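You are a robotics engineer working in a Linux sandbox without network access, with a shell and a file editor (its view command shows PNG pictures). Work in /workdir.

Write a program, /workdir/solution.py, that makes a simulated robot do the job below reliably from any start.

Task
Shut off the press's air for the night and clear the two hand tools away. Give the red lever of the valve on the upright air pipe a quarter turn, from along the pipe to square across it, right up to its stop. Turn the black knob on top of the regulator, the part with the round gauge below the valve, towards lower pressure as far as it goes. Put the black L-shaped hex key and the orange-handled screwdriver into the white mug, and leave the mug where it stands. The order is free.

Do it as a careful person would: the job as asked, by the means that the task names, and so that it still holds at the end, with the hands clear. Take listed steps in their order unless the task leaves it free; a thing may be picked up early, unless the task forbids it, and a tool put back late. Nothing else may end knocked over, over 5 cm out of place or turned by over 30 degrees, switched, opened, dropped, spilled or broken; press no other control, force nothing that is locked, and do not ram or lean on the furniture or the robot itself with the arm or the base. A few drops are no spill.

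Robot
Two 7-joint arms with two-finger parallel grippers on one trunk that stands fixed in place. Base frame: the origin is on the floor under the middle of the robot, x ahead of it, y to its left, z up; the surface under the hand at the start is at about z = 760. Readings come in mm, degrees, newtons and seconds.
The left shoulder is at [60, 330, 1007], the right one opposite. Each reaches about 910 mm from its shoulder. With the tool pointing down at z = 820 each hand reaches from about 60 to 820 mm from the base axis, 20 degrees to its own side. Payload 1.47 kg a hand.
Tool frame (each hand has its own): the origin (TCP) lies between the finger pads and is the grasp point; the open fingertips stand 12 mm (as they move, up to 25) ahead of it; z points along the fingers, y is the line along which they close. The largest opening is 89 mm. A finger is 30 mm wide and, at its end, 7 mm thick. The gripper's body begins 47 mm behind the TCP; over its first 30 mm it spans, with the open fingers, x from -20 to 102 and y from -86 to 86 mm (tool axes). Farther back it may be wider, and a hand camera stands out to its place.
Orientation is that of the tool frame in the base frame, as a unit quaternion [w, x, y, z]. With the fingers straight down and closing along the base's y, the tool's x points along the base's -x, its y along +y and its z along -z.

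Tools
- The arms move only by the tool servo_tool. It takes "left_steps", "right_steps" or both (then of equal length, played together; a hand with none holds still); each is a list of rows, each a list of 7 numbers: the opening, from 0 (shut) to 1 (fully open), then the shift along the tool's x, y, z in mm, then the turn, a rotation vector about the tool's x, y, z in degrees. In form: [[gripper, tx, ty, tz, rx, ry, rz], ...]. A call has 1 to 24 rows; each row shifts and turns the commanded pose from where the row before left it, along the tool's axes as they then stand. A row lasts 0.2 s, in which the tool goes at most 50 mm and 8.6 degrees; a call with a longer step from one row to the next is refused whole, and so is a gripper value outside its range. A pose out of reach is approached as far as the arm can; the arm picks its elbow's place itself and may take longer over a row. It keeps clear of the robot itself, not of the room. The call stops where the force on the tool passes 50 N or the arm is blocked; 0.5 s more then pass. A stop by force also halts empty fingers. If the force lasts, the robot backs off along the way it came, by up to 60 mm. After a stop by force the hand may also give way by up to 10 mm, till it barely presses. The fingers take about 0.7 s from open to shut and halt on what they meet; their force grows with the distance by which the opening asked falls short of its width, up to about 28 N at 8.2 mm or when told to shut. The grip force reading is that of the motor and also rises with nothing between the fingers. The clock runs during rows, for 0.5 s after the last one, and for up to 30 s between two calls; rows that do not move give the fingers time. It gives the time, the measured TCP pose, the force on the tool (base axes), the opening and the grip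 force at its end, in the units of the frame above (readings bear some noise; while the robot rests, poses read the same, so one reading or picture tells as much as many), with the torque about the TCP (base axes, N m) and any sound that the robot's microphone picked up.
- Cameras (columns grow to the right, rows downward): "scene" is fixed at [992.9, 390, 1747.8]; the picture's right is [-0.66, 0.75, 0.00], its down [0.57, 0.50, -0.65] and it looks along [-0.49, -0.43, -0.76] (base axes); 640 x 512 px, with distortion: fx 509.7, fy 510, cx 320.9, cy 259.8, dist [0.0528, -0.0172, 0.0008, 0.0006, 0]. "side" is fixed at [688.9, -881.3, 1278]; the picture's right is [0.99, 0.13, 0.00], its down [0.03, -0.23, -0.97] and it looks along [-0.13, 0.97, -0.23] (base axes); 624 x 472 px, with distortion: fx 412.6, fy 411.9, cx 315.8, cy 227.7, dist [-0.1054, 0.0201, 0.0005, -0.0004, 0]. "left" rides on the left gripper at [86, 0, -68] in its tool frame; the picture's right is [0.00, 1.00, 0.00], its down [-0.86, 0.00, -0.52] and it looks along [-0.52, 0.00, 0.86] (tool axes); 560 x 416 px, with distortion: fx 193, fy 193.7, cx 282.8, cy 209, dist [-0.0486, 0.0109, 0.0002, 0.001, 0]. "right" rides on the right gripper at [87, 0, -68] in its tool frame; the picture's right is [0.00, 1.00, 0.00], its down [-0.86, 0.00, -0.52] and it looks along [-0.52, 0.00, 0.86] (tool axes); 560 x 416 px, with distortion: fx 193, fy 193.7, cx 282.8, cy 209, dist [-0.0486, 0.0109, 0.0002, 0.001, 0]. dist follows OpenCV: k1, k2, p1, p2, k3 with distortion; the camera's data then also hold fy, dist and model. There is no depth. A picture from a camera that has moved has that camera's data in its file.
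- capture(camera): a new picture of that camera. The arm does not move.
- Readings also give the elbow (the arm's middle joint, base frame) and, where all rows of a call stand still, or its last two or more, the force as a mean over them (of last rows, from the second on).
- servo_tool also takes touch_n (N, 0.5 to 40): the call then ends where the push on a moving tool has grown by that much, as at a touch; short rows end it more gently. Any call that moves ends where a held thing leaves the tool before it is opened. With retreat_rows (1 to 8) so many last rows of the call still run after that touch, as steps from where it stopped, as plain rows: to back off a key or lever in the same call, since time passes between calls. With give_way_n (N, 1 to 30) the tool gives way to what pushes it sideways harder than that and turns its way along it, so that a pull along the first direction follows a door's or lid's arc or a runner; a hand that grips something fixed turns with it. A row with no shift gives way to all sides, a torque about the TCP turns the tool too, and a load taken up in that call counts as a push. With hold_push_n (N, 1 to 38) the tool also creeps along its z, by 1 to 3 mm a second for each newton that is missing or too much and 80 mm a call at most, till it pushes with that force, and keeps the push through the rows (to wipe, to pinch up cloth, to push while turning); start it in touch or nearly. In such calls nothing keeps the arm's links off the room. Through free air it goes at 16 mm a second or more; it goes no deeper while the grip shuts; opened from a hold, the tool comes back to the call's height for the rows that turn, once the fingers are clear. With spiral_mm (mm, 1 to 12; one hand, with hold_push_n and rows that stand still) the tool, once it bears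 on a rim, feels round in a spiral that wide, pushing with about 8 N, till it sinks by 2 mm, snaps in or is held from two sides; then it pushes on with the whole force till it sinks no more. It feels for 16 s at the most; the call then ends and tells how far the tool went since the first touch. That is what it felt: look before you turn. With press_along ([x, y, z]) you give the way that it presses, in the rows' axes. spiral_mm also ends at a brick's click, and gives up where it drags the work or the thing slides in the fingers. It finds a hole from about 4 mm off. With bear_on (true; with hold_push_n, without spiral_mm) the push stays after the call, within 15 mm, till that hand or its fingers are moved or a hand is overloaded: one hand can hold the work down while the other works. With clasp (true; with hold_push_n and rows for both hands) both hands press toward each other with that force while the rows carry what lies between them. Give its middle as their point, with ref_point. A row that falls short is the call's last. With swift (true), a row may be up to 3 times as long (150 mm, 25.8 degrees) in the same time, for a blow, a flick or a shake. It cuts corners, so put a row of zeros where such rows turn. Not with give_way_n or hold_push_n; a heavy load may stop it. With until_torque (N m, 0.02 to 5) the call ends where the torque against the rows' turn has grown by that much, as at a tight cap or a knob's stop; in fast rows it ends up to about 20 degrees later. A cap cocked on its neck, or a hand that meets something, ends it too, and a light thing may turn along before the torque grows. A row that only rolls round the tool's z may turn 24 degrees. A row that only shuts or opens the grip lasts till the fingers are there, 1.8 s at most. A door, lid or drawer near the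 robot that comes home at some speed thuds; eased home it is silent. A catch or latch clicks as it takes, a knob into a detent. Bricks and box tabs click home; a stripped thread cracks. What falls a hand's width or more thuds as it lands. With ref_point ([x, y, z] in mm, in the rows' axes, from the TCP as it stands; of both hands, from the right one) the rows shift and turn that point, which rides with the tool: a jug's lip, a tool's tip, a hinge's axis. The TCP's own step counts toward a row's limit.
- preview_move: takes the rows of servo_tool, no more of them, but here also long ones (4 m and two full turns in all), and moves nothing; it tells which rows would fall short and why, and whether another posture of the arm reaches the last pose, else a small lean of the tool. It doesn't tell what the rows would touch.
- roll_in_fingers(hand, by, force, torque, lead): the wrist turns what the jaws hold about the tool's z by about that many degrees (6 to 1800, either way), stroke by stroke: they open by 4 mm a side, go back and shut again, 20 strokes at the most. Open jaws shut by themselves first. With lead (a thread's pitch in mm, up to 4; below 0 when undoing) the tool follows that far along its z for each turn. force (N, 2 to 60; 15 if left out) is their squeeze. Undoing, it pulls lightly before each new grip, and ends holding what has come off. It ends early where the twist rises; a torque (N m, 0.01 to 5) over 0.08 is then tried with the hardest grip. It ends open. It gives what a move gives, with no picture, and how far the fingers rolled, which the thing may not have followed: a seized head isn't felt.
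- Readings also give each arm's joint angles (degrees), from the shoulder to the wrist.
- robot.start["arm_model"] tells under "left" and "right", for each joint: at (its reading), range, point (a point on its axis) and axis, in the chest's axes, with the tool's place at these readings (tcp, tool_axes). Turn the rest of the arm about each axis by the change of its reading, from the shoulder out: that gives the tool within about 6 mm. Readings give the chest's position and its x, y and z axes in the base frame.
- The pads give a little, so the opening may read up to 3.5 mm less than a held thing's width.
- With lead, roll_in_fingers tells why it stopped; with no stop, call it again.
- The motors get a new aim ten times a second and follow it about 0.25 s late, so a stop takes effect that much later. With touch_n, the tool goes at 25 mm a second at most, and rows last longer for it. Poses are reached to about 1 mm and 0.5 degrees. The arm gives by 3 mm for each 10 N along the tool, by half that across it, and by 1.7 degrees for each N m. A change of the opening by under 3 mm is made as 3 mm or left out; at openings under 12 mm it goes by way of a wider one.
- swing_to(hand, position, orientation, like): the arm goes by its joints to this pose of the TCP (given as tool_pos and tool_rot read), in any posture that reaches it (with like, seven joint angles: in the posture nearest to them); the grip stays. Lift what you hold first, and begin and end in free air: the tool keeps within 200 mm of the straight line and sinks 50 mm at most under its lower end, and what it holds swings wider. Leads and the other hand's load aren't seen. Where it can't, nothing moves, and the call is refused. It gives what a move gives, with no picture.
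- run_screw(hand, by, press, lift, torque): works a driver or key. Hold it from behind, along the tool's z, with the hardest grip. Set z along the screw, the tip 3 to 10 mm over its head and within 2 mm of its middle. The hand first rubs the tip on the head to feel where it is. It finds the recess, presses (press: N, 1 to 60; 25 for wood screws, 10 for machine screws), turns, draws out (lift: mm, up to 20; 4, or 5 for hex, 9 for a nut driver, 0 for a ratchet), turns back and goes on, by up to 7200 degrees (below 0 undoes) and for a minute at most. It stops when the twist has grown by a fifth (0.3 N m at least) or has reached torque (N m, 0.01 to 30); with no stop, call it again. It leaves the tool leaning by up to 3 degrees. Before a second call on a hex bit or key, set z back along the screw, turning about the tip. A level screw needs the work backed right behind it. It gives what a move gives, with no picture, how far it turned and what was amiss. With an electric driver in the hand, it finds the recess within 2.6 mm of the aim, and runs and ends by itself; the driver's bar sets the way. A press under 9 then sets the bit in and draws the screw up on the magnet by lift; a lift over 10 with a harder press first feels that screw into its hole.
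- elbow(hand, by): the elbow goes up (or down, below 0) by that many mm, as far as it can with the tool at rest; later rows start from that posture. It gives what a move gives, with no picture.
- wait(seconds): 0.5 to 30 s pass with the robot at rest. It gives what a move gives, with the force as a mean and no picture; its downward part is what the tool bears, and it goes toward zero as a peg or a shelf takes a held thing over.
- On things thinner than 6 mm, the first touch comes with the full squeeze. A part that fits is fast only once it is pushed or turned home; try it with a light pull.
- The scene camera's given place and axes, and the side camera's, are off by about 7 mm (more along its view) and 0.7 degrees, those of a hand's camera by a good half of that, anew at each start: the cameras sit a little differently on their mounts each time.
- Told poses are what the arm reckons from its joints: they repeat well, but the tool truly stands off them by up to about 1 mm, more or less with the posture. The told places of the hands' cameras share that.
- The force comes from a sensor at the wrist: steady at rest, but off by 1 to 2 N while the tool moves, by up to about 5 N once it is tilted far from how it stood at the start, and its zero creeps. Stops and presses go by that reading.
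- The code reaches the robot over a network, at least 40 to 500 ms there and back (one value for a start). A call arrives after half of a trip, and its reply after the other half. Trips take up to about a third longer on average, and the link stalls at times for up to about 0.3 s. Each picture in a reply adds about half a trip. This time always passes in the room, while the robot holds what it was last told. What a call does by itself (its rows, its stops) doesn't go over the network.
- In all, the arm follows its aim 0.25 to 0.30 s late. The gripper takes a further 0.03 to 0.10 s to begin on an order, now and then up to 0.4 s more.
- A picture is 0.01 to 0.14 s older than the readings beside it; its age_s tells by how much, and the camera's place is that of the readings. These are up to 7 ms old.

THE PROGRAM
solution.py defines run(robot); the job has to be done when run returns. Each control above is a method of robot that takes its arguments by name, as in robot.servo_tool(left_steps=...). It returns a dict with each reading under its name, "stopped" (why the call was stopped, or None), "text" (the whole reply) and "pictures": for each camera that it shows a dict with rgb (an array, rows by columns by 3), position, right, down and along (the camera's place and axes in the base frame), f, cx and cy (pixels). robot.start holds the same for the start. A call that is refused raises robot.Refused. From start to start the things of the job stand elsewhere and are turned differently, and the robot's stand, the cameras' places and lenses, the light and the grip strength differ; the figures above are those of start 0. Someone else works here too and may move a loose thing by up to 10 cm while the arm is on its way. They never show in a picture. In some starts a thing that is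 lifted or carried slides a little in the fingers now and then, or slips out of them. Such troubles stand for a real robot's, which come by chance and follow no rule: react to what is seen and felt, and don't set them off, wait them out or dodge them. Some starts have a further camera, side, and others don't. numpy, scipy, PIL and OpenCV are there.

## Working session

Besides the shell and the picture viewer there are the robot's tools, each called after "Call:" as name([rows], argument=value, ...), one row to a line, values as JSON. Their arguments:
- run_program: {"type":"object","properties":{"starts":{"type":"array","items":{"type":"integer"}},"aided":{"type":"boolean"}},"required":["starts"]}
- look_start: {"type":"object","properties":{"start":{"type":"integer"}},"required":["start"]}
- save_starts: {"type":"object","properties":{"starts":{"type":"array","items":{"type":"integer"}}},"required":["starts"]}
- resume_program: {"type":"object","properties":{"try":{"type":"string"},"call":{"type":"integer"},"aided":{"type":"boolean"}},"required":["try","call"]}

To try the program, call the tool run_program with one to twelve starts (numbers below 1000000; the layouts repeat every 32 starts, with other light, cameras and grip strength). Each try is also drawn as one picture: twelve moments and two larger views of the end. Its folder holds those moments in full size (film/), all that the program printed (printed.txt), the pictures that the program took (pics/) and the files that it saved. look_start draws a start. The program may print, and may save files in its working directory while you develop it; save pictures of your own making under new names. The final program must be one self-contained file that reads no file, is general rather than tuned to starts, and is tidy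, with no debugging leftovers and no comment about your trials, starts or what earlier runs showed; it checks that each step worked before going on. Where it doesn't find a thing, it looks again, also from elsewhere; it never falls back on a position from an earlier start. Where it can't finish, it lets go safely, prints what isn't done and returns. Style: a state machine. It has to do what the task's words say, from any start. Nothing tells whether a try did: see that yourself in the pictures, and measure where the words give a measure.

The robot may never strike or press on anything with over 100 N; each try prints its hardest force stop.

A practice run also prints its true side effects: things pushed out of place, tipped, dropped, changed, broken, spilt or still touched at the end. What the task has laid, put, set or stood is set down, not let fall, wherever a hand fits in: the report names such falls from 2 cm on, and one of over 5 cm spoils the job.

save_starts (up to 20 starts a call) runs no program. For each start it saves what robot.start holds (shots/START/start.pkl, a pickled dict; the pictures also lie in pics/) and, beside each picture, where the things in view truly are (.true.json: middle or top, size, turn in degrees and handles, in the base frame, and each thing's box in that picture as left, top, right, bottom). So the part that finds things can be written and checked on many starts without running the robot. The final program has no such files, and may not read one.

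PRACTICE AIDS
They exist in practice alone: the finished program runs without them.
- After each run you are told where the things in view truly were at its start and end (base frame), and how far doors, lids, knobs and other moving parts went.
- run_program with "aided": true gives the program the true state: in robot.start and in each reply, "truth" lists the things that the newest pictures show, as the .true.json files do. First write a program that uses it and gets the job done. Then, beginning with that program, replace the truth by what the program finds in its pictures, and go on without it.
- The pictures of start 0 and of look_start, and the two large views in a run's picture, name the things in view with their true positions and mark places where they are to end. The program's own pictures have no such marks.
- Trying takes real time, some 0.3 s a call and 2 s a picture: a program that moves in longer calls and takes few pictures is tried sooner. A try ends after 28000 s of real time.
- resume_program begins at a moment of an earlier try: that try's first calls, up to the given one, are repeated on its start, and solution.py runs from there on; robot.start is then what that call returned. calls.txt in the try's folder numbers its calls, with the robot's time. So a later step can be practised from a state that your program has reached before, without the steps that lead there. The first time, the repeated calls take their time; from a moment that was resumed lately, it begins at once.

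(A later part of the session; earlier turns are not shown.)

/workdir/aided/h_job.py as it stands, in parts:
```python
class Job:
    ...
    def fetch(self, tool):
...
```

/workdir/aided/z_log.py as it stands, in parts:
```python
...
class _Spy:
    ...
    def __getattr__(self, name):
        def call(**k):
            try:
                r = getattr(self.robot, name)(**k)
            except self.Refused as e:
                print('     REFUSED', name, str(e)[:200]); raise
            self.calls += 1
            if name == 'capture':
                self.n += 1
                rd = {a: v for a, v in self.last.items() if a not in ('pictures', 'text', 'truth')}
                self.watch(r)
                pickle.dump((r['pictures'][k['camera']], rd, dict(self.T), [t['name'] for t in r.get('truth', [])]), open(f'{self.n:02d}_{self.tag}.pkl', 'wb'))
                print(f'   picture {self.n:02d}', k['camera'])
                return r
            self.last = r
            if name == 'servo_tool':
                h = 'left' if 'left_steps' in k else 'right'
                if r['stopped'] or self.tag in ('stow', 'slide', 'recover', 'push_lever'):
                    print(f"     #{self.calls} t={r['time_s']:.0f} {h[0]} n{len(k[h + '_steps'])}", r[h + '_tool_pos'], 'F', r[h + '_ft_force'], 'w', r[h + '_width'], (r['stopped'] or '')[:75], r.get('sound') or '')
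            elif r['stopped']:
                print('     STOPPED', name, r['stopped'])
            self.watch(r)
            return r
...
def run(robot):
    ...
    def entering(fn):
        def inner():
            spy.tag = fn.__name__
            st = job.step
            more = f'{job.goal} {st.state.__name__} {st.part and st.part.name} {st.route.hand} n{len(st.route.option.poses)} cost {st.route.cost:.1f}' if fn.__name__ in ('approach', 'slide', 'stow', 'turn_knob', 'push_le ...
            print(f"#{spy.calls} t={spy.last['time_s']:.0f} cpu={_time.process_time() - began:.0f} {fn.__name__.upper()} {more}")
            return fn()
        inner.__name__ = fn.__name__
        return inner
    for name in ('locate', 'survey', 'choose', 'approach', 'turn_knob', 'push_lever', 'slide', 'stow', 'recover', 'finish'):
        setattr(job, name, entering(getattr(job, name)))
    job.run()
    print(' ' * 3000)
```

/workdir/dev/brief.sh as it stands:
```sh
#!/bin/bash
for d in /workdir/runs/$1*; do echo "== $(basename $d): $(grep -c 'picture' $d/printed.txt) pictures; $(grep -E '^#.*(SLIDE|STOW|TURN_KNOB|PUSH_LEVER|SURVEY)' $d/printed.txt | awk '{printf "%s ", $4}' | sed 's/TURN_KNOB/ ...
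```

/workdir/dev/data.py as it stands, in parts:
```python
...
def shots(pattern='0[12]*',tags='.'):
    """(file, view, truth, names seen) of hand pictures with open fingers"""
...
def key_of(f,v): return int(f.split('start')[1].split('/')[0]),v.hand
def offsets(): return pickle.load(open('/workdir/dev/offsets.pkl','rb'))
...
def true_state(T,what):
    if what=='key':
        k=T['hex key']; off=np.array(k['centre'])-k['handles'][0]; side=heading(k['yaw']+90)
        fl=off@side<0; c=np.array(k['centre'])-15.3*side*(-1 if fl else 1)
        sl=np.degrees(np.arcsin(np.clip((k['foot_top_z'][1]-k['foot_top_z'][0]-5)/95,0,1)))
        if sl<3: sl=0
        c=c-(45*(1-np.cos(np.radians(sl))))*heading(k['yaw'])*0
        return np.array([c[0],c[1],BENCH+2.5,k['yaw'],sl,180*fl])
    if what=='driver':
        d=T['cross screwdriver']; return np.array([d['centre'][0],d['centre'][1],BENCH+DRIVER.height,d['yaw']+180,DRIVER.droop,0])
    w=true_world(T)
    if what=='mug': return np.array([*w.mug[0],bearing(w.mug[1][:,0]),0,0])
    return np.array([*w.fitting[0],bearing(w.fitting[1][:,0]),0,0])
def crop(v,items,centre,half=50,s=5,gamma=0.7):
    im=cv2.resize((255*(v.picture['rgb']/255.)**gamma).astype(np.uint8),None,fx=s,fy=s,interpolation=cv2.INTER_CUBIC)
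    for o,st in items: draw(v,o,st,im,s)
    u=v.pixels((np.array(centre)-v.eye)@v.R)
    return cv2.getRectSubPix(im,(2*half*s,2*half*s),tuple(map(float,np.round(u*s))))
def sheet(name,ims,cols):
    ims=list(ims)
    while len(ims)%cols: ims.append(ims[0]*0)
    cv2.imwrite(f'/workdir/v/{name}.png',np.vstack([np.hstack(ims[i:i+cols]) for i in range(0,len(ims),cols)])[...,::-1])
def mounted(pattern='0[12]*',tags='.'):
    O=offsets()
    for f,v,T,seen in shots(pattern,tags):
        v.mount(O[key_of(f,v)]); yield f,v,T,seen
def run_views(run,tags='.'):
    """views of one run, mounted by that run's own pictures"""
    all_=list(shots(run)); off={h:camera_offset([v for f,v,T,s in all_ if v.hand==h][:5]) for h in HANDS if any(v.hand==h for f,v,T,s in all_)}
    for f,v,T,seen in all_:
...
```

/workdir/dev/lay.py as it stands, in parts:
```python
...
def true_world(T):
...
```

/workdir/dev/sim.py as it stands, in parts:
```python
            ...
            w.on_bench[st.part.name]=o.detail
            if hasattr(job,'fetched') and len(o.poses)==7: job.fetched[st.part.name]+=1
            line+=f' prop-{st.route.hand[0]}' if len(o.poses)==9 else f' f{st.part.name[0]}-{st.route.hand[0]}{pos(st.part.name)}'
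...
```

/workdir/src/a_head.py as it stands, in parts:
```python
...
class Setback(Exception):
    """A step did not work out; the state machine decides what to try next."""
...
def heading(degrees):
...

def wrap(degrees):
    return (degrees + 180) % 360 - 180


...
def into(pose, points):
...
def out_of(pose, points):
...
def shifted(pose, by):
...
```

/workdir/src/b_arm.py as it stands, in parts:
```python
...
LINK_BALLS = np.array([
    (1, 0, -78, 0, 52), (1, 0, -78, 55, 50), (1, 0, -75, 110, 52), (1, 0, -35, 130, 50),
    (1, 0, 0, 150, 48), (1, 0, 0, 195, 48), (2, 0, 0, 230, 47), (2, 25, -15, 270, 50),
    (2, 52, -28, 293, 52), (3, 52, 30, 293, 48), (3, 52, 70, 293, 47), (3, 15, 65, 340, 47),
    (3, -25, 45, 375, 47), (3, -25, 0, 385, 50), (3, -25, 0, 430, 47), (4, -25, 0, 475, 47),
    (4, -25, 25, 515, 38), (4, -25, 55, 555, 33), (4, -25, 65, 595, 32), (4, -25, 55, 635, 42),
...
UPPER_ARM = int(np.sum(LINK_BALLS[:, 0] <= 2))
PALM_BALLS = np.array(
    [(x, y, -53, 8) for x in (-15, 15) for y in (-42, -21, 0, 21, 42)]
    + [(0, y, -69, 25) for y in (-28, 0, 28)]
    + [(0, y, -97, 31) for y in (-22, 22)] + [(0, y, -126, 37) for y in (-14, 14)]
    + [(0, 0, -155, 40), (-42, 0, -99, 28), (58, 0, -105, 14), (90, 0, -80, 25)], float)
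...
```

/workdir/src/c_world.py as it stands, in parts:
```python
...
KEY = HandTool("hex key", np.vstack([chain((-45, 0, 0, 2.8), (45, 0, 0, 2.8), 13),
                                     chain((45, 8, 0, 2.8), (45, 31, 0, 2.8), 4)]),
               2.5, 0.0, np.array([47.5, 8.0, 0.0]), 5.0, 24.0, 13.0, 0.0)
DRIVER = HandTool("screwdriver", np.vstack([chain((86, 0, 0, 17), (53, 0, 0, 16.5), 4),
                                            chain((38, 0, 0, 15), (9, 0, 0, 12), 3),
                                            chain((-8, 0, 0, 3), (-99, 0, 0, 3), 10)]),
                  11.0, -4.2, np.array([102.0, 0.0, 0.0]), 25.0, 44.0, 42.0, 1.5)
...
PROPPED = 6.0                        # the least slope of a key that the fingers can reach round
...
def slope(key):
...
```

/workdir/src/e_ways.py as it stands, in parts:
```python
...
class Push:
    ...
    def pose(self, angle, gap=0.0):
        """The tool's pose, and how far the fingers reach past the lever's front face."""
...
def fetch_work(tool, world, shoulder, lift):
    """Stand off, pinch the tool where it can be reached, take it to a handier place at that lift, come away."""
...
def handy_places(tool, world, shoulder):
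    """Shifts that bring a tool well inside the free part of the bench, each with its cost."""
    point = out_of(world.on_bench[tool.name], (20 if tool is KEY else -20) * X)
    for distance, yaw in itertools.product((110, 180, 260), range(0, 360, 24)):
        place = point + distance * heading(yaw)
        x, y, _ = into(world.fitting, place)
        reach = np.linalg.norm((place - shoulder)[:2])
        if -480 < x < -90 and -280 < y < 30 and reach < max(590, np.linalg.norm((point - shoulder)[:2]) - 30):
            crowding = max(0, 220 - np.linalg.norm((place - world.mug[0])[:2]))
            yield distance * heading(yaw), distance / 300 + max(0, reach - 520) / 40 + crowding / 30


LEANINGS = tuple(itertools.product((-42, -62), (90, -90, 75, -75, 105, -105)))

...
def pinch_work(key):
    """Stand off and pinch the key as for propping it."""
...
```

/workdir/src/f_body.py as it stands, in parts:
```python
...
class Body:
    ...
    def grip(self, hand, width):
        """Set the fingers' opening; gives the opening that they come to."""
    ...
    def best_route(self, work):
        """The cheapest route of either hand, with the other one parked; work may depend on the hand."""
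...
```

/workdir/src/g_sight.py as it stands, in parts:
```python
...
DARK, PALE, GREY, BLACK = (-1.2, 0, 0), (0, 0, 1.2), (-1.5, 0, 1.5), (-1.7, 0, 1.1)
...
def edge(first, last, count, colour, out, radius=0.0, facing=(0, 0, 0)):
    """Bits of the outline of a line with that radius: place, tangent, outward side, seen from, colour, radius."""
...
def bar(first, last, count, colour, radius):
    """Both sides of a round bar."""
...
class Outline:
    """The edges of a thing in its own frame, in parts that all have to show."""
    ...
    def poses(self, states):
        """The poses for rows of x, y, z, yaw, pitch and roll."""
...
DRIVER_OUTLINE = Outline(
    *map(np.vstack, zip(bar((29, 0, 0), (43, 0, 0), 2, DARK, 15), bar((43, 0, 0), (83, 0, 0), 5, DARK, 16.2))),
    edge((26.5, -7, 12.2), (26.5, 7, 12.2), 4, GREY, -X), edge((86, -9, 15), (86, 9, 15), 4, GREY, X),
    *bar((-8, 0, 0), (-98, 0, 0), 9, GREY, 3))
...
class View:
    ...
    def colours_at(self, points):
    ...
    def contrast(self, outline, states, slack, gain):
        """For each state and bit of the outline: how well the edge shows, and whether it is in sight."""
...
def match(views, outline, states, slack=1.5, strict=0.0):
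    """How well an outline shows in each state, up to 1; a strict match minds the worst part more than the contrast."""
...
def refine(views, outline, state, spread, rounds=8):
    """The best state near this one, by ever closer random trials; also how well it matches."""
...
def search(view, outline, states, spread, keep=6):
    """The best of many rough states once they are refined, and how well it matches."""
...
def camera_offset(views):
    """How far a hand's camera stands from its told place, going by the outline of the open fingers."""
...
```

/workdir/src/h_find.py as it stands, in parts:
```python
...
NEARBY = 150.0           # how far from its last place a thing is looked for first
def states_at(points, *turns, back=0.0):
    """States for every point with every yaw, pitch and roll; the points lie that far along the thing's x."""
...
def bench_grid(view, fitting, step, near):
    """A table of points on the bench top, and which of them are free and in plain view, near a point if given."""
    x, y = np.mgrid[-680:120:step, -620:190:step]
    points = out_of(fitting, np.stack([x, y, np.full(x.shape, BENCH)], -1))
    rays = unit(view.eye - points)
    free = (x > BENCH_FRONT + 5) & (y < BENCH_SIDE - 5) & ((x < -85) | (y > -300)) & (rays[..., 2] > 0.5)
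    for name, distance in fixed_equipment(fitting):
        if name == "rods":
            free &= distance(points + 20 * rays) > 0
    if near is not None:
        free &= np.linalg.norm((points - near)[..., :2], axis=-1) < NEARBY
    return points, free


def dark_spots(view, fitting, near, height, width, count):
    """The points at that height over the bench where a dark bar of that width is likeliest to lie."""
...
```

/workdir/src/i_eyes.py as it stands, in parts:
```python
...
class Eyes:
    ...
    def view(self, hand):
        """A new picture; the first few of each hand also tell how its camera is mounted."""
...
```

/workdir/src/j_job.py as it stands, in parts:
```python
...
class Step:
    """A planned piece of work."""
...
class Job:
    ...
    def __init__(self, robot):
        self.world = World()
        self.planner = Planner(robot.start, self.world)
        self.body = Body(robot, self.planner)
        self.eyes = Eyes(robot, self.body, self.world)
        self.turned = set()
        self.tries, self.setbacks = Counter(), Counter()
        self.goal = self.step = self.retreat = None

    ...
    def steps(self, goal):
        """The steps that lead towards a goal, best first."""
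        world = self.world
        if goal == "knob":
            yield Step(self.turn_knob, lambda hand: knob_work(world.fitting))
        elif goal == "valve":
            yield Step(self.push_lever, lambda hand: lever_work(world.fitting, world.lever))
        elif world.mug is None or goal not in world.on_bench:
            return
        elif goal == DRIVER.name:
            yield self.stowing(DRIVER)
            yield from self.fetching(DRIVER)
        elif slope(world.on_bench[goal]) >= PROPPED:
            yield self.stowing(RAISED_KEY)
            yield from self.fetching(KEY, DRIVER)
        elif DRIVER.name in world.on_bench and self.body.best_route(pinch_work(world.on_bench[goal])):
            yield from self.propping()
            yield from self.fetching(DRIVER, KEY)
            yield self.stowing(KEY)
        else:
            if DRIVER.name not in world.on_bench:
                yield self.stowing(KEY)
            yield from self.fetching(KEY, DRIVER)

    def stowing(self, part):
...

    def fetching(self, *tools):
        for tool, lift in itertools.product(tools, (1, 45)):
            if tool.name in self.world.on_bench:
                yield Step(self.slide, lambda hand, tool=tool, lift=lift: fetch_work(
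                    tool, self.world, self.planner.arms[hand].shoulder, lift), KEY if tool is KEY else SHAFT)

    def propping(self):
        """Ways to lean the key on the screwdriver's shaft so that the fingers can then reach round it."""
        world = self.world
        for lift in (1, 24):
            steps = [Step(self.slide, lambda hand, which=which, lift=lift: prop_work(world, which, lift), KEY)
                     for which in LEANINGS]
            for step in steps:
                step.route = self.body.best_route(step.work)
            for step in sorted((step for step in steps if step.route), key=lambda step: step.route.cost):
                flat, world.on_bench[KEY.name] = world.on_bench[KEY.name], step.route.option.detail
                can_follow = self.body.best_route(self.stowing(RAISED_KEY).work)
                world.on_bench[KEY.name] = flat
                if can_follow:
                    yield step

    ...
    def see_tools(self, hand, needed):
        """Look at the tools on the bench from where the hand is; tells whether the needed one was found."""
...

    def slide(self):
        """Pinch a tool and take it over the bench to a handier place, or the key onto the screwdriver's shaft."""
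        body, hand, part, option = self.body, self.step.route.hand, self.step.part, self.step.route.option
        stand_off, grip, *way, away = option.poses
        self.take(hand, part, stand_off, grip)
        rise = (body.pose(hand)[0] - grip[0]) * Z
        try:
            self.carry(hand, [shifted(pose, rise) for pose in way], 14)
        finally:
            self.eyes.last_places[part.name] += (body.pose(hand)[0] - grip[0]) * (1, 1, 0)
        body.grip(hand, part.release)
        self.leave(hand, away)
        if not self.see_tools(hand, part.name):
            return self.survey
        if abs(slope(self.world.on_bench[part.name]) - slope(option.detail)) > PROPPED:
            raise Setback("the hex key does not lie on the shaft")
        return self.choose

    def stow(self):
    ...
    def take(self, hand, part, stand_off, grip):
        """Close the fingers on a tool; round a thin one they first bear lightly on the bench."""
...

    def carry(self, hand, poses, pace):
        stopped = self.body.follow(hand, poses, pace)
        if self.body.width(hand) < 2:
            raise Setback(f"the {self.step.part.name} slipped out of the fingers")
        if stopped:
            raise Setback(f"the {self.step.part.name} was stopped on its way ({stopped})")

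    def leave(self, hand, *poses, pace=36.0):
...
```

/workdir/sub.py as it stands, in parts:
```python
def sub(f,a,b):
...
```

```bash
cd /workdir && cat > /tmp/e.py <<'EOF'
from sub import sub
sub('j_job.py', '''        self.tries, self.setbacks = Counter(), Counter()
''', '''        self.tries, self.setbacks, self.fetched = Counter(), Counter(), Counter()
''')
sub('j_job.py', '''    def fetching(self, *tools):
        for tool, lift in itertools.product(tools, (1, 45)):
            if tool.name in self.world.on_bench:
                yield Step(self.slide, lambda hand, tool=tool, lift=lift: fetch_work(
''', '''    def fetching(self, *tools):
        """Ways to bring a tool to a handier place; the one that has been fetched least often comes first."""
        for tool, lift in itertools.product(sorted(tools, key=lambda tool: self.fetched[tool.name]), (1, 45)):
            if tool.name in self.world.on_bench:
                yield Step(self.fetch, lambda hand, tool=tool, lift=lift: fetch_work(
''')
sub('j_job.py', '''            steps = [Step(self.slide, lambda hand, which=which''', '''            steps = [Step(self.prop, lambda hand, which=which''')
sub('j_job.py', '''    def slide(self):
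        """Pinch a tool and take it over the bench to a handier place, or the key onto the screwdriver's shaft."""
        body, hand, part, option = self.body, self.step.route.hand, self.step.part, self.step.route.option
        stand_off, grip, *way, away = option.poses
        self.take(hand, part, stand_off, grip)
        rise = (body.pose(hand)[0] - grip[0]) * Z
        try:
            self.carry(hand, [shifted(pose, rise) for pose in way], 14)
        finally:
            self.eyes.last_places[part.name] += (body.pose(hand)[0] - grip[0]) * (1, 1, 0)
        body.grip(hand, part.release)
        self.leave(hand, away)
        if not self.see_tools(hand, part.name):
            return self.survey
        if abs(slope(self.world.on_bench[part.name]) - slope(option.detail)) > PROPPED:
            raise Setback("the hex key does not lie on the shaft")
        return self.choose
''', '''    def fetch(self):
        """Bring a tool to a handier place."""
        self.fetched[self.step.part.name] += 1
        return self.choose if self.slide() else self.survey

    def prop(self):
        """Lay the key's long arm on the screwdriver's shaft, and look whether it lies there."""
        if not self.slide():
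            return self.survey
        if slope(self.world.on_bench[KEY.name]) < PROPPED:
            raise Setback("the hex key does not lie on the shaft")
        return self.choose
''')
sub('j_job.py', '''    def carry(self, hand, poses, pace):
''', '''    def slide(self):
        """Pinch a tool, take it low over the bench and let it go; tells whether it is then seen there."""
        body, hand, part = self.body, self.step.route.hand, self.step.part
        stand_off, grip, *way, away = self.step.route.option.poses
        self.take(hand, part, stand_off, grip)
        rise = (body.pose(hand)[0] - grip[0]) * Z
        try:
            self.carry(hand, [shifted(pose, rise) for pose in way], 14)
        finally:
            self.eyes.last_places[part.name] += (body.pose(hand)[0] - grip[0]) * (1, 1, 0)
        body.grip(hand, part.release)
        self.leave(hand, away)
        return self.see_tools(hand, part.name)

    def carry(self, hand, poses, pace):
''')
sub('e_ways.py', '''    point = out_of(world.on_bench[tool.name], (20 if tool is KEY else -20) * X)
    for distance, yaw in itertools.product((110, 180, 260), range(0, 360, 24)):
        place = point + distance * heading(yaw)
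        x, y, _ = into(world.fitting, place)
        reach = np.linalg.norm((place - shoulder)[:2])
        if -480 < x < -90 and -280 < y < 30 and reach < max(590, np.linalg.norm((point - shoulder)[:2]) - 30):
            crowding = max(0, 220 - np.linalg.norm((place - world.mug[0])[:2]))
            yield distance * heading(yaw), distance / 300 + max(0, reach - 520) / 40 + crowding / 30
''', '''    point = out_of(world.on_bench[tool.name], (20 if tool is KEY else -20) * X)
    others = [pose[0] for name, pose in world.on_bench.items() if name != tool.name]
    for distance, yaw in itertools.product((110, 180, 260), range(0, 360, 24)):
        place = point + distance * heading(yaw)
        x, y, _ = into(world.fitting, place)
        reach, to_mug = span(place, shoulder), span(place, world.mug[0])
        if -480 < x < -90 and -280 < y < 30 and reach < max(590, span(point, shoulder) - 30):
            astray = max(0, to_mug - 330) + sum(max(0, span(place, there) - 200) for there in others)
            yield (distance * heading(yaw),
                   distance / 300 + max(0, reach - 520) / 40 + max(0, 220 - to_mug) / 30 + astray / 120)
''')
sub('a_head.py', '''def wrap(degrees):
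''', '''def span(a, b):
    """The distance between points, seen from above."""
    return np.linalg.norm((a - b)[..., :2], axis=-1)


def wrap(degrees):
''')
EOF
python /tmp/e.py && grep -n "span" src/*.py; cat sub.py
```

```text
src/a_head.py:59:def span(a, b):
src/d_plan.py:63:            span = slice(UPPER_ARM if name == "robot" else 0,
src/d_plan.py:65:            least = np.minimum(least, (distance(centres[:, span]) - radii[span]).min(1))
src/e_ways.py:199:        reach, to_mug = span(place, shoulder), span(place, world.mug[0])
src/e_ways.py:200:        if -480 < x < -90 and -280 < y < 30 and reach < max(590, span(point, shoulder) - 30):
src/e_ways.py:201:            astray = max(0, to_mug - 330) + sum(max(0, span(place, there) - 200) for there in others)
def sub(f,a,b):
    f='/workdir/src/'+f if '/' not in f else f
    s=open(f).read(); assert s.count(a)==1,(f,a,s.count(a)); open(f,'w').write(s.replace(a,b))
```

```bash
cd /workdir && cat > /tmp/e.py <<'EOF'
from sub import sub
sub('d_plan.py', '''            span = slice(UPPER_ARM if name == "robot" else 0,
                         len(LINK_BALLS) + len(PALM_BALLS) if name in touches else None)
            least = np.minimum(least, (distance(centres[:, span]) - radii[span]).min(1))
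''', '''            some = slice(UPPER_ARM if name == "robot" else 0,
                         len(LINK_BALLS) + len(PALM_BALLS) if name in touches else None)
            least = np.minimum(least, (distance(centres[:, some]) - radii[some]).min(1))
''')
sub('h_find.py', 'np.linalg.norm((points - near)[..., :2], axis=-1) < NEARBY', 'span(points, near) < NEARBY')
sub('/workdir/dev/sim.py', "if hasattr(job,'fetched') and len(o.poses)==7", "if st.state==job.fetch")
sub('/workdir/aided/z_log.py', "self.tag in ('stow', 'slide', 'recover', 'push_lever')", "self.tag in ('stow', 'fetch', 'prop', 'recover', 'push_lever')")
sub('/workdir/aided/z_log.py', "in ('approach', 'slide', 'stow',", "in ('approach', 'fetch', 'prop', 'stow',")
sub('/workdir/aided/z_log.py', "'push_lever', 'slide', 'stow', 'recover', 'finish')", "'push_lever', 'fetch', 'prop', 'stow', 'recover', 'finish')")
sub('/workdir/dev/brief.sh', "(SLIDE|STOW", "(SLIDE|FETCH|PROP|STOW")
sub('/workdir/dev/brief.sh', "s/SLIDE/sl/g;", "s/SLIDE/sl/g; s/FETCH/f/g; s/PROP/p/g;")
EOF
python /tmp/e.py; export OMP_NUM_THREADS=1; cd dev; (timeout 560 python sim.py random 0 20 > /tmp/s1.txt 2>&1 &) ; timeout 560 python sim.py random 20 40 > /tmp/s2.txt 2>&1; sleep 5; cat /tmp/s1.txt /tmp/s2.txt
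```

```text
  0 pipe [850.  50.] mug [491.  46.] k(666,-82) d(613,-227): prop-r stow-r stow-r n=3 8s 
  1 pipe [850.  50.] mug [395. -95.] k(480,-262) d(722,-153): fs-r(614,-176) prop-r stow-r stow-r n=4 15s 
  2 pipe [900. 200.] mug [344. 158.] k(331,-74) d(449,-62): prop-l stow-l stow-l n=3 16s 
  3 pipe [850.  50.] mug [435. -10.] k(341,19) d(299,-244): fh-l(442,64) fs-r(409,-244) fh-l(552,64) fs-r(519,-244) prop-r stow-l stow-r n=7 28s 
  4 pipe [850.  50.] mug [326. -52.] k(495,48) d(560,108): prop-r stow-l stow-l n=3 14s 
  5 pipe [850.  50.] mug [ 368. -257.] k(531,-11) d(483,-346): fs-r(603,-212) prop-r stow-r stow-r n=4 13s 
  6 pipe [ 900. -100.] mug [425. -40.] k(513,3) d(607,-338): fh-r(486,-255) fs-r(595,-229) prop-r stow-r stow-r n=5 17s 
  7 pipe [850.  50.] mug [358.  87.] k(253,65) d(378,-211): prop-l stow-l stow-r n=3 15s 
  8 pipe [900. 200.] mug [334. 223.] k(550,-22) d(749,241): prop-l stow-l stow-l n=3 3s 
  9 pipe [850.  50.] mug [ 303. -122.] k(693,10) d(746,-218): fh-r(563,-216) fs-r(638,-241) prop-r stow-r stow-r n=5 13s 
 10 pipe [778. 495.] mug [320. 165.] k(612,366) d(518,26): prop-l stow-r stow-l n=3 21s 
 11 pipe [850. 250.] mug [284. 182.] k(266,-92) d(323,95): prop-r stow-r stow-r n=3 16s 
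 12 pipe [850. 250.] mug [301. 286.] k(488,70) d(352,15): prop-r stow-l stow-l n=3 15s 
 13 pipe [850.  50.] mug [ 321. -166.] k(399,-329) d(743,83): fs-l(489,29) fh-r(519,-195) prop-r stow-l stow-r n=5 27s 
 14 pipe [850.  50.] mug [459.  83.] k(740,-30) d(724,-179): fh-r(530,-183) fs-r(616,-202) prop-r stow-r stow-r n=5 27s 
 15 pipe [850. 100.] mug [248.  44.] k(447,-78) d(645,112): prop-r stow-l stow-l n=3 8s 
 16 pipe [850. 250.] mug [321. 294.] k(448,159) d(573,58): prop-l stow-r stow-r n=3 14s 
 17 pipe [900. 300.] mug [449. 242.] k(544,204) d(510,-6): prop-l stow-r stow-r n=3 14s 
 18 pipe [900. 100.] mug [308.  59.] k(347,194) d(528,60): fs-r(516,-49) fh-l(512,121) fs-r(427,-114) prop-l stow-l stow-r n=6 27s 
 19 pipe [850.  50.] mug [338. -30.] k(695,-84) d(284,-205): prop-r stow-l stow-l n=3 9s 
 20 pipe [850. 250.] mug [413.  74.] k(306,353) d(548,47): fs-l(604,218) prop-r stow-l stow-l n=4 14s 
 21 pipe [850.  50.] mug [ 359. -103.] k(301,-36) d(695,-49): fh-l(465,37) fs-r(550,-155) prop-r stow-r stow-r n=5 30s 
 22 pipe [850.  50.] mug [ 426. -153.] k(622,-127) d(459,-264): fs-r(623,-191) fh-r(412,26) prop-r stow-r stow-r n=5 18s 
 23 pipe [850.  50.] mug [397.  20.] k(315,-24) d(646,-30): fh-r(552,-129) prop-r stow-r stow-l n=4 19s 
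 24 pipe [850. 100.] mug [365. 131.] k(299,74) d(438,-105): fh-r(464,0) prop-r stow-r stow-l n=4 23s 
 25 pipe [900.   0.] mug [332. -65.] k(510,-419) d(392,-420): prop-r fh-r(565,-267) stow-r stow-r n=4 8s 
 26 pipe [900. 200.] mug [408. 107.] k(706,211) d(580,-96): prop-l stow-r stow-r n=3 23s 
 27 pipe [850.   0.] mug [379.  92.] k(363,-265) d(648,-254): prop-r stow-r stow-r n=3 15s 
 28 pipe [900. 200.] mug [452.  -5.] k(799,284) d(318,-193): fh-l(545,230) fh-l(619,148) fh-l(530,213) fh-l(630,168) fh-l(541,233) fh-l(615,151) fh-l(526,216) fh-l(626,171) stow-l n=9 105s FAILED
 29 pipe [850.  50.] mug [284. 100.] k(474,-168) d(401,-302): prop-r stow-r stow-r n=3 12s 
 30 pipe [850. 150.] mug [ 317. -134.] k(436,-212) d(588,145): prop-l stow-l stow-l n=3 16s 
 31 pipe [850.  50.] mug [ 430. -269.] k(279,-276) d(519,-11): prop-l stow-l stow-l n=3 12s 
 32 pipe [850.  50.] mug [491.  46.] k(633,70) d(341,-67): fs-r(415,-148) prop-l stow-r stow-r n=4 16s 
 33 pipe [850.  50.] mug [395. -95.] k(560,-263) d(503,-69): fs-r(623,-202) prop-r stow-r stow-r n=4 13s 
 34 pipe [900. 200.] mug [344. 158.] k(802,257) d(671,37): fh-l(626,219) prop-l stow-l stow-l n=4 10s 
 35 pipe [850.  50.] mug [435. -10.] k(275,-355) d(443,-127): fs-r(431,-236) prop-r stow-l stow-r n=4 20s 
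 36 pipe [850.  50.] mug [326. -52.] k(480,-8) d(353,-159): fs-r(517,-232) prop-r stow-r stow-r n=4 19s 
 37 pipe [850.  50.] mug [ 368. -257.] k(651,-201) d(651,-19): prop-r stow-r stow-r n=3 13s 
 38 pipe [ 900. -100.] mug [425. -40.] k(662,-26) d(577,-388): prop-r stow-r stow-r n=3 5s 
 39 pipe [850.  50.] mug [358.  87.] k(425,-63) d(536,-84): prop-r stow-r stow-l n=3 19s 
```

```bash
cd /workdir && cat > /tmp/e.py <<'EOF'
from sub import sub
sub('j_job.py', '''        elif DRIVER.name in world.on_bench and self.body.best_route(pinch_work(world.on_bench[goal])):
            yield from self.propping()
            yield from self.fetching(DRIVER, KEY)
            yield self.stowing(KEY)
        else:
            if DRIVER.name not in world.on_bench:
                yield self.stowing(KEY)
            yield from self.fetching(KEY, DRIVER)
''', '''        elif DRIVER.name in world.on_bench:
            within_reach = self.body.best_route(pinch_work(world.on_bench[goal]))
            if within_reach:
                yield from self.propping()
            if self.fetched.total() > 6:
                yield self.stowing(KEY)
            yield from self.fetching(DRIVER, KEY) if within_reach else self.fetching(KEY, DRIVER)
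            yield self.stowing(KEY)
        elif DRIVER.name in world.in_mug or self.tries[goal] > 8:
            yield self.stowing(KEY)
            yield from self.fetching(KEY)
''')
EOF
python /tmp/e.py; for s in 107 110; do echo == $s; grep -E '^#|noted|Setback|find|picture' runs/022_start$s/printed.txt | cut -c1-130 | head -75; done
```

```text
== 107
#0 t=0 cpu=0 LOCATE 
Setback in 'locate': the right arm found no way to swing.
#7 t=13 cpu=0 RECOVER 
#7 t=13 cpu=0 LOCATE 
   picture 01 right
   find_fitting [[848.72, 252.42, 0.0, 1.81, 0.0, 0.0], 0.8399999737739563]
   picture 02 right
   find_fitting [[849.58, 250.75, 0.0, 1.43, 0.0, 0.0], 0.8500000238418579]
#21 t=46 cpu=2 SURVEY 
   picture 03 left
   find mug 0.30 [284. 183.   0.]
   picture 04 left
   find mug 0.23 [882. 245.   0.]
   picture 05 left
   find mug 0.24 [909. 129.   0.]
   picture 06 left
   find mug 0.52 [284. 183.   0.]
   noted mug [ 283.9  183.5 -141.    -0. ] err [-0.1  1.4 -6.   0. ]
   picture 07 right
   find mug 0.91 [285. 182.   0.]
   noted mug [ 284.6  182.  -135.    -0. ] err [ 0.5 -0.   0.   0. ]
   find screwdriver 0.27 [812.  13. 284.]
   find screwdriver 0.32 [ 731. -189.   92.]
   find screwdriver 0.56 [808.  12. 284.]
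   find screwdriver 0.30 [641.  33.  95.]
   find screwdriver 0.23 [ 757. -124.  182.]
   picture 08 right
   find screwdriver 0.23 [ 543. -237.  146.]
   picture 09 left
   find screwdriver 0.47 [808.  13. 285.]
   picture 10 left
   find screwdriver 0.32 [813.  15. 283.]
   noted screwdriver [808.5  12.3 -76.2  -4.2] err [ 2.5  0.3 -1.2  0. ]
   find hex key 0.91 [689. -37. 192.]
   find hex key 0.87 [687. -38. 193.]
   find hex key 0.91 [687. -38. 193.]
   find hex key 0.87 [690. -36. 193.]
   find hex key 0.85 [689. -38. 194.]
   find hex key 0.87 [689. -39. 193.]
   find hex key 0.33 [797.  54. 107.]
   find hex key 0.86 [689. -36. 193.]
   noted hex key [ 687.4  -38.  -167.1   -0. ] err [ 1.9  0.1 -0.1  0. ]
#52 t=108 cpu=14 CHOOSE 
#52 t=108 cpu=14 APPROACH knob turn_knob None left n4 cost 4.9
   picture 11 left
   find_pointer [None, 0.0]
#55 t=119 cpu=15 TURN_KNOB knob turn_knob None left n4 cost 4.3
   picture 12 left
   find_pointer [136.08, 0.8899999856948853]
#84 t=186 cpu=15 CHOOSE 
#84 t=186 cpu=15 APPROACH valve push_lever None left n10 cost 2.1
   picture 13 left
   find_pointer [-0.35, 0.9900000095367432]
#86 t=189 cpu=15 PUSH_LEVER valve push_lever None left n10 cost 1.8
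   picture 14 left
   find_pointer [91.29, 0.9900000095367432]
#104 t=215 cpu=15 CHOOSE 
#104 t=215 cpu=17 APPROACH hex key slide screwdriver left n7 cost 7.6
   picture 15 left
   find screwdriver 0.34 [806.  12. 284.]
   find hex key 0.36 [793.  56. 102.]
Setback in 'approach': the screwdriver is not where it was.
#109 t=225 cpu=18 RECOVER 
#109 t=225 cpu=18 SURVEY 
   picture 16 right
   find mug 0.89 [285. 182.   0.]
   noted mug [ 284.6  181.8 -135.    -0. ] err [ 0.5 -0.3  0.   0. ]
   find screwdriver 0.28 [ 650. -184.   58.]
   picture 17 right
   find screwdriver 0.20 [889. 231. 178.]
   picture 18 right
   find screwdriver 0.21 [835. 281. 270.]
   picture 19 right
   find screwdriver 0.23 [803.  11. 278.]
   picture 20 right
== 110
#0 t=0 cpu=0 LOCATE 
Setback in 'locate': the right arm found no way to swing.
#7 t=11 cpu=0 RECOVER 
#7 t=11 cpu=0 LOCATE 
   picture 01 right
   find_fitting [[850.15, 47.05, 0.0, -2.74, 0.0, 0.0], 0.8299999833106995]
   picture 02 right
   find_fitting [[851.83, 47.75, 0.0, -1.86, 0.0, 0.0], 0.8600000143051147]
#12 t=16 cpu=1 SURVEY 
   picture 03 left
   find mug 0.68 [460.  85.   0.]
   noted mug [ 459.7   85.1 -174.    -0. ] err [ 0.4  2.5 -2.   0. ]
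   picture 04 left
   find mug 0.87 [459.  83.   0.]
   noted mug [ 459.5   83.2 -174.    -0. ] err [ 0.2  0.6 -2.   0. ]
   find screwdriver 0.47 [ 275. -128.  121.]
   find screwdriver 0.28 [ 267. -130.  110.]
   picture 05 right
   find screwdriver 0.30 [ 726. -393.   90.]
   picture 06 right
   find screwdriver 0.46 [ 704. -395.   94.]
   picture 07 left
   find screwdriver 0.33 [ 275. -127.  122.]
   picture 08 left
   find screwdriver 0.20 [ 663. -305.  341.]
   picture 09 right
   find screwdriver 0.28 [ 768. -322.  194.]
   picture 10 left
   find screwdriver 0.25 [876.  68. 197.]
   find hex key 0.73 [ 623. -135.  155.]
   find hex key 0.61 [ 621. -134.  154.]
   find hex key 0.82 [ 620. -137.  154.]
   find hex key 0.84 [ 617. -138.  154.]
   find hex key 0.62 [ 625. -133.  154.]
   find hex key 0.72 [ 623. -134.  154.]
   find hex key 0.82 [ 618. -135.  154.]
   find hex key 0.72 [ 624. -133.  155.]
   noted hex key [ 617.  -138.1  153.9   -0. ] err [-3.5 -2.  -1.1  0. ]
#46 t=73 cpu=12 CHOOSE 
#46 t=73 cpu=13 APPROACH knob turn_knob None right n4 cost 5.0
   picture 11 right
   find_pointer [None, 0.0]
#54 t=89 cpu=13 TURN_KNOB knob turn_knob None right n4 cost 4.2
   picture 12 right
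   find_pointer [131.14, 0.9300000071525574]
#83 t=149 cpu=13 CHOOSE 
#83 t=149 cpu=14 APPROACH valve push_lever None left n10 cost 3.0
   picture 13 left
   find_pointer [0.17, 1.0]
#95 t=168 cpu=14 PUSH_LEVER valve push_lever None left n10 cost 2.2
   picture 14 left
   find_pointer [89.78, 1.0]
#113 t=189 cpu=14 CHOOSE 
#113 t=189 cpu=15 APPROACH hex key stow hex key right n6 cost 3.1
   picture 15 right
   find hex key 0.94 [ 619. -136.  154.]
   noted hex key [ 619.5 -136.3  154.1   -0. ] err [-1.  -0.2 -0.9  0. ]
#120 t=201 cpu=15 STOW hex key stow hex key right n6 cost 2.8
Setback in 'stow': the hex key slipped out of the fingers.
#128 t=215 cpu=15 RECOVER 
#130 t=218 cpu=15 SURVEY 
   picture 16 right
   find mug 0.92 [458.  81.   0.]
   noted mug [ 458.1   80.8 -174.    -0. ] err [-1.3 -1.7 -2.   0. ]
   find screwdriver 0.28 [ 757. -359.  149.]
   picture 17 right
   find screwdriver 0.25 [ 655. -357.   11.]
   picture 18 right
   find screwdriver 0.52 [ 271. -128.  120.]
   picture 19 right
   find screwdriver 0.28 [ 726. -392.   91.]
   picture 20 right
   find screwdriver 0.35 [ 704. -401.   94.]
   picture 21 left
   find screwdriver 0.27 [ 276. -128.  122.]
```

```bash
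cd /workdir/dev && cat mont.py | head -30; python - <<'EOF'
from data import *
ims=[]
for run,tags in (('022_start107','^(05|09|15|10)_'),('022_start110','^(03|06|07|18)_')):
    for f,v,T,seen in run_views(run,tags):
        ts=true_state(T,'driver')
        if '06_' in f: ts=np.array([704,-395,771,94,-4.2,0])
        ims.append(crop(v,[(DRIVER_OUTLINE,ts)],ts[:3],half=80,s=3))
sheet('h',ims,4)
EOF
```

```text
import sys,pickle,glob,cv2,numpy as np
out=sys.argv[1]; cols=int(sys.argv[2]); ims=[]
for pat in sys.argv[3:]:
    for f in sorted(glob.glob('/workdir/runs/'+pat+'.pkl')):
        im=pickle.load(open(f,'rb'))[0]['rgb']; im=cv2.resize(np.ascontiguousarray(im),(560,416)); cv2.putText(im,f[14:-4],(3,12),0,0.45,(255,255,0)); ims.append(im)
while len(ims)%cols: ims.append(ims[0]*0)
cv2.imwrite(f'/workdir/v/{out}.png',np.vstack([np.hstack(ims[i:i+cols]) for i in range(0,len(ims),cols)])[...,::-1])
```

View /workdir/v/h.png

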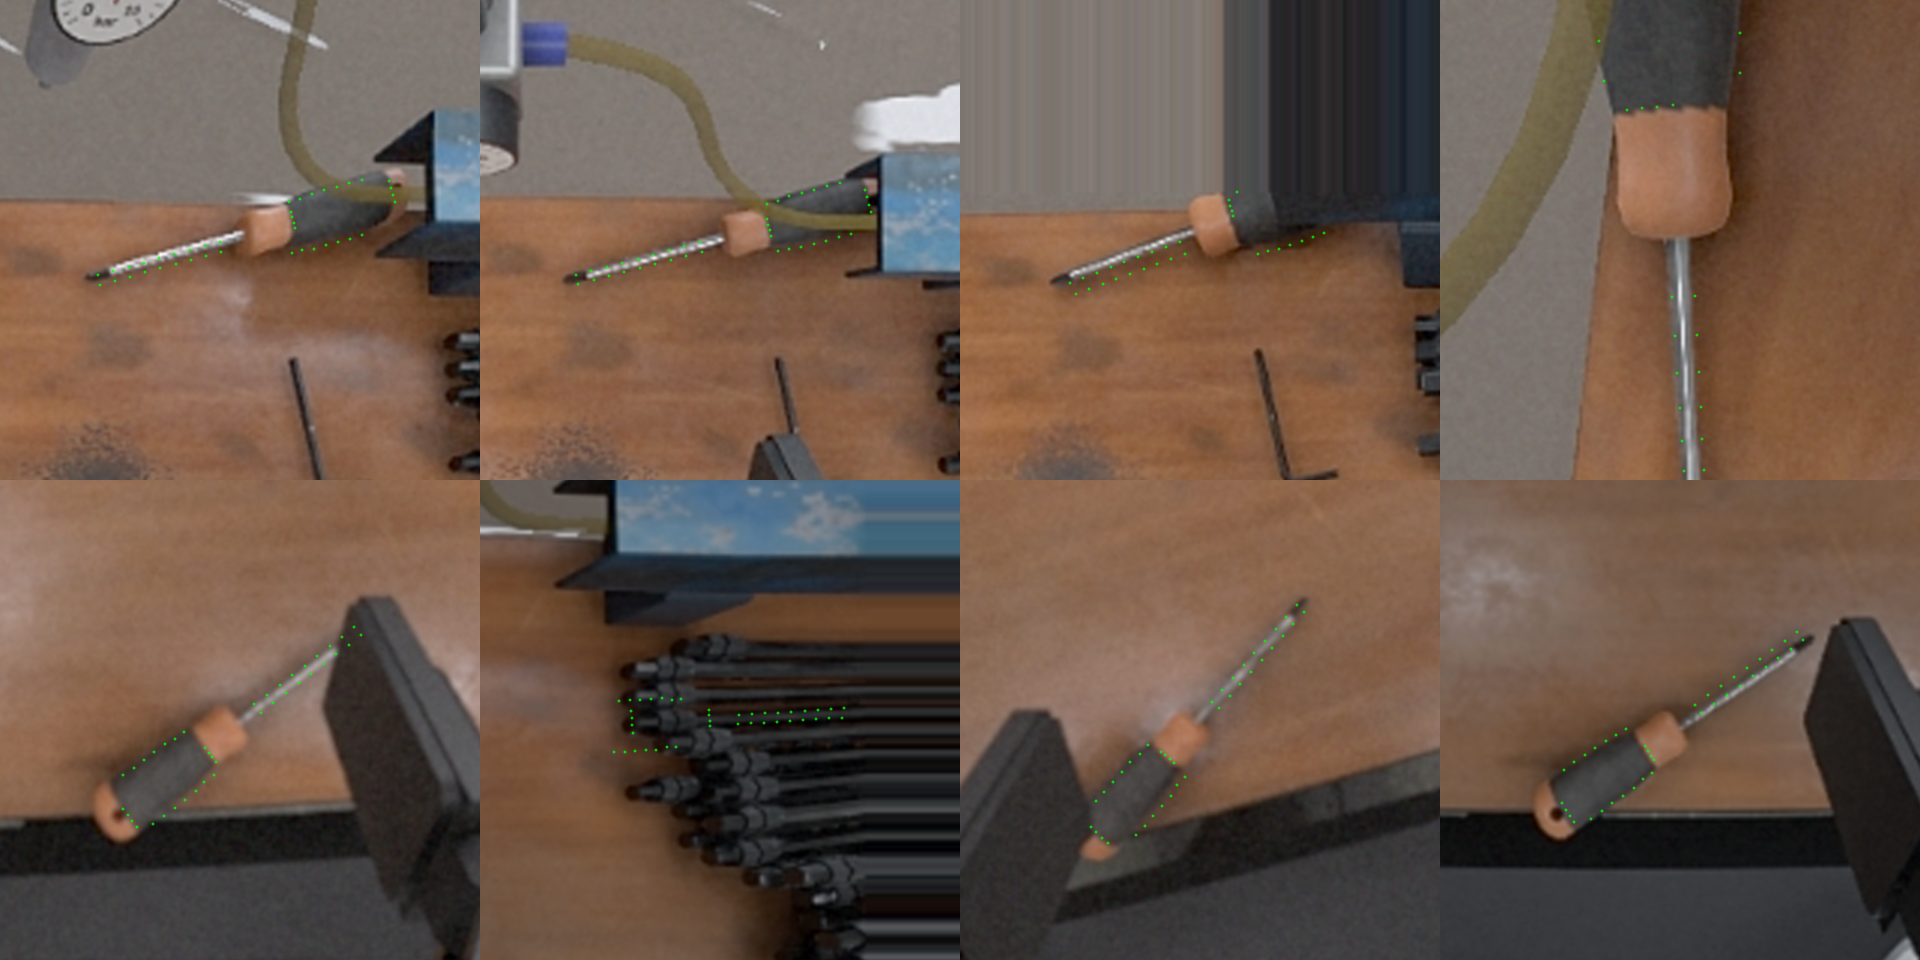

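```bash
cd /workdir/dev && export OMP_NUM_THREADS=1 && cat > offs2.py <<'EOF'
from data import *
O=offsets(); by={}
for f,v,T,seen in shots('02[1-9]*'):
    by.setdefault(key_of(f,v),[]).append(v)
for k,vs in by.items():
    if k not in O: O[k]=camera_offset(vs[:5])
pickle.dump(O,open('offsets.pkl','wb')); print(len(O))
print(sum(1 for _ in shots()), sum(1 for _ in shots('02[12]*')))
EOF
python offs2.py
```

```text
65
957 334
```

```bash
cd /workdir/dev && export OMP_NUM_THREADS=1 && cat > dv.py <<'EOF'
from data import *
which=sys.argv[1]; pattern=sys.argv[2]
sides=list(map(np.vstack, zip(bar((29, 0, 0), (43, 0, 0), 2, DARK, 15), bar((43, 0, 0), (83, 0, 0), 5, DARK, 16.2))))
collar=edge((26.5, -7, 12.2), (26.5, 7, 12.2), 4, GREY, -X); end=edge((86, -9, 15), (86, 9, 15), 4, GREY, X)
shaft=bar((-8, 0, 0), (-98, 0, 0), 9, GREY, 3)
OUT={'A':DRIVER_OUTLINE,'B':Outline(*sides,np.vstack([collar,collar,end]),*shaft),
     'C':Outline(*sides,np.vstack([collar,collar,end]),np.vstack(shaft))}[which[0]]
gate=which[1:]=='g'
def coloured(view,outline,states):
    points,turns=outline.poses(states)
    spots=np.array([(9,0,8),(17,0,9),(40,0,10),(48,0,10)],float)
    c,shown=view.colours_at(points[:,None]+spots@turns.transpose(0,2,1))
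    warm=c[...,0]-c[...,2]
    return warm[:,:2].min(1)-warm[:,2:].max(1), c[:,:2,0].min(1)-c[:,2:,0].max(1), shown.all(1)
rows=[];t=time.time()
for f,v,T,seen in mounted(pattern):
    if not re.search('survey|approach|slide',f): continue
    w=true_world(T); ts=true_state(T,'driver'); d=T['cross screwdriver']
    gone=d['tilt']>40 and d['foot_top_z'][1]>820
    spots = dark_spots(v, w.fitting, None, DRIVER.height, 30, 1200)
    states = states_at(spots, range(0, 360, 4), [DRIVER.droop], [0], back=56)
    if gate and len(states):
        parts=[coloured(v,OUT,states[k:k+20000]) for k in range(0,len(states),20000)]
        a,b,s=map(np.concatenate,zip(*parts)); states=states[(a>0.25)&(b>0.3)&s]
    found=[]
    scores = match([v], OUT, states, 3.5, 0.25) if len(states) else []
    while len(found) < 6 and np.max(scores, initial=0) > 0.1:
        best = states[np.argmax(scores)]
        found.append(refine([v], OUT, best, (4, 4, 0, 3, 0, 0)))
        apart = np.abs(states - best)
        scores = np.where((apart[:, :2].max(1) < 14) & (np.abs(wrap(apart[:, 3:])).max(1) < 25), 0, scores)
    vis=v.contrast(OUT,ts[None],2,1)[1].mean()
    for st,sc in found or [(np.zeros(6),0)]:
        e=np.r_[(st-ts)[:2],wrap(st[3]-ts[3])]
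        rows.append((f,sc,vis,gone,e,st,[x[0] for x in coloured(v,OUT,st[None])]))
print(which,time.time()-t)
pickle.dump(rows,open(f'/tmp/dv_{which}.pkl','wb'))
EOF
cat > dv2.py <<'EOF'
import pickle,sys,numpy as np
np.set_printoptions(precision=2,suppress=True,linewidth=200)
for which in sys.argv[1:]:
    rows=pickle.load(open(f'/tmp/dv_{which}.pkl','rb')); by={}
    for r in rows: by.setdefault(r[0],[]).append(r)
    ok=lambda r:np.abs(r[4][:2]).max()<12 and abs(r[4][2])<8 and not r[3]
    far=lambda r:np.abs(r[4][:2]).max()>30 or abs(r[4][2])>25 or r[3]
    true=[(max([r[1] for r in rs if ok(r)],default=0),f,rs[0][2]) for f,rs in by.items() if rs[0][2]>0.85 and not rs[0][3]]
    false=sorted([r for r in rows if far(r)],key=lambda r:-r[1])
    best=[max(rs,key=lambda r:r[1]) for rs in by.values()]
    E=np.array([r[4] for r in best if ok(r) and r[1]>0.45])
    print('==',which,len(by),'visible',len(true),'true pct',np.percentile([t[0] for t in true],[0,2,5,10,25,50]),'err std',E.std(0),'max',np.abs(E).max(0))
    print(' low',[(round(float(t[0]),2),t[1][4:]) for t in sorted(true)[:8]])
    for r in false[:6]: print(' false',r[0],round(r[1],2),r[3],r[5][[0,1,3]],np.array(r[6]))
    for r in sorted([r for r in best if not ok(r) and not far(r)],key=lambda r:-r[1])[:4]: print(' off',r[0],round(r[1],2),'vis',round(r[2],2),r[4])
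EOF
(python dv.py A '02[12]*' > /tmp/o1 2>&1; python dv.py Cg '02[12]*' >> /tmp/o1 2>&1) & python dv.py Bg '02[12]*' > /tmp/o2 2>&1; python dv.py Ag '02[12]*' >> /tmp/o2 2>&1; wait; cat /tmp/o1 /tmp/o2; python dv2.py A Ag Bg Cg
```

```text
A 64.07731246948242
Cg 35.38205623626709
Bg 36.273091316223145
Ag 34.142659425735474
== A 255 visible 155 true pct [0.06 0.19 0.33 0.53 0.71 0.8 ] err std [1.65 1.44 0.71] max [4.81 7.65 2.92]
 low [(0.06, 'start107/18_survey'), (0.17, 'start107/17_survey'), (0.19, 'start107/24_survey'), (0.19, 'start107/34_slide'), (0.23, 'start110/26_slide'), (0.26, 'start107/25_survey'), (0.26, 'start102/11_approach'), (0.3, 'start107/04_survey')]
 false 022_start107/28_survey 0.54 False [816.69 -91.79  94.18] [0.52 0.03 1.  ]
 false 022_start107/05_survey 0.52 False [816.58 -91.53  94.17] [0.46 0.22 1.  ]
 false 022_start107/21_survey 0.47 False [816.93 -92.11  94.39] [0.59 0.22 1.  ]
 false 022_start103/04_survey 0.44 False [ 591.17 -122.4    37.37] [0.32 0.53 1.  ]
 false 022_start102/13_approach 0.43 False [ 601.19 -210.42    0.83] [0.7  0.55 0.  ]
 false 022_start107/30_survey 0.41 False [ 651.32 -186.88   65.61] [-0.71 -0.75  1.  ]
 off 022_start108/16_approach 0.42 vis 0.85 [19.    9.4   5.92]
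 off 022_start105/16_approach 0.22 vis 0.7 [ 25.27  26.84 -19.9 ]
== Ag 255 visible 155 true pct [0.   0.17 0.28 0.53 0.71 0.8 ] err std [1.65 1.43 0.85] max [4.81 7.65 5.6 ]
 low [(0.0, 'start107/09_survey'), (0.0, 'start107/31_survey'), (0.06, 'start107/18_survey'), (0.17, 'start107/17_survey'), (0.19, 'start107/24_survey'), (0.19, 'start107/34_slide'), (0.23, 'start110/26_slide'), (0.26, 'start107/25_survey')]
 false 022_start107/28_survey 0.54 False [816.69 -91.75  94.07] [0.52 0.02 1.  ]
 false 022_start107/05_survey 0.51 False [816.57 -91.57  94.23] [0.46 0.23 1.  ]
 false 022_start107/21_survey 0.47 False [816.92 -92.49  94.41] [0.59 0.3  1.  ]
 false 022_start107/21_survey 0.46 False [828.93 -90.31 103.56] [ 0.31 -0.37  1.  ]
 false 022_start107/05_survey 0.45 False [828.49 -90.35 103.82] [ 0.2  -0.48  1.  ]
 false 022_start103/04_survey 0.44 False [ 591.17 -122.4    37.37] [0.32 0.53 1.  ]
 off 022_start110/04_survey 0.28 vis 0.28 [ -8.56  -0.49 -14.83]
 off 021_start101/13_approach 0.25 vis 0.82 [-10.2    2.88 -11.97]
== Bg 255 visible 157 true pct [0.17 0.35 0.53 0.61 0.72 0.8 ] err std [1.7  1.45 0.67] max [4.83 7.66 2.75]
 low [(0.17, 'start107/34_slide'), (0.21, 'start110/26_slide'), (0.28, 'start107/18_survey'), (0.33, 'start107/25_survey'), (0.49, 'start102/19_approach'), (0.5, 'start107/37_survey'), (0.5, 'start110/18_survey'), (0.52, 'start107/41_approach')]
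 false 022_start107/05_survey 0.59 False [818.37 -97.96  92.95] [0.74 0.28 1.  ]
 false 022_start107/28_survey 0.59 False [818.02 -99.61  92.77] [0.75 0.23 1.  ]
 false 022_start107/04_survey 0.56 False [ 731.17 -188.92   91.51] [ 0.36 -0.16  1.  ]
 false 022_start107/21_survey 0.56 False [817.84 -98.15  93.37] [0.71 0.34 1.  ]
 false 021_start101/05_survey 0.5 False [ 732.5  -392.14   90.99] [0.4  0.09 1.  ]
 false 022_start109/04_survey 0.46 False [ 729.02 -388.07   90.72] [0.46 0.39 1.  ]
 off 022_start105/16_approach 0.35 vis 0.73 [0.64 0.93 9.33]
== Cg 255 visible 157 true pct [0.   0.14 0.49 0.6  0.71 0.79] err std [1.7  1.45 0.68] max [4.82 7.58 2.79]
 low [(0.0, 'start102/11_approach'), (0.0, 'start107/09_survey'), (0.0, 'start107/31_survey'), (0.13, 'start107/34_slide'), (0.19, 'start110/26_slide'), (0.25, 'start107/18_survey'), (0.26, 'start107/25_survey'), (0.49, 'start110/18_survey')]
 false 022_start107/21_survey 0.67 False [817.94 -98.    93.33] [0.7  0.33 1.  ]
 false 022_start107/05_survey 0.67 False [818.33 -98.01  92.98] [0.74 0.29 1.  ]
 false 022_start107/21_survey 0.49 False [828.85 -90.62 103.36] [ 0.31 -0.38  1.  ]
 false 022_start107/18_survey 0.49 False [834.78 283.16 269.76] [0.27 0.65 1.  ]
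 false 022_start107/25_survey 0.49 False [835.07 284.2  269.9 ] [0.25 0.62 1.  ]
 false 022_start103/04_survey 0.48 False [ 591.1  -123.01   36.56] [0.32 0.52 1.  ]
 off 021_start101/13_approach 0.28 vis 0.84 [-10.73   3.02 -12.45]
 off 022_start102/11_approach 0.24 vis 1.0 [ 4.48 -6.6   8.95]
```

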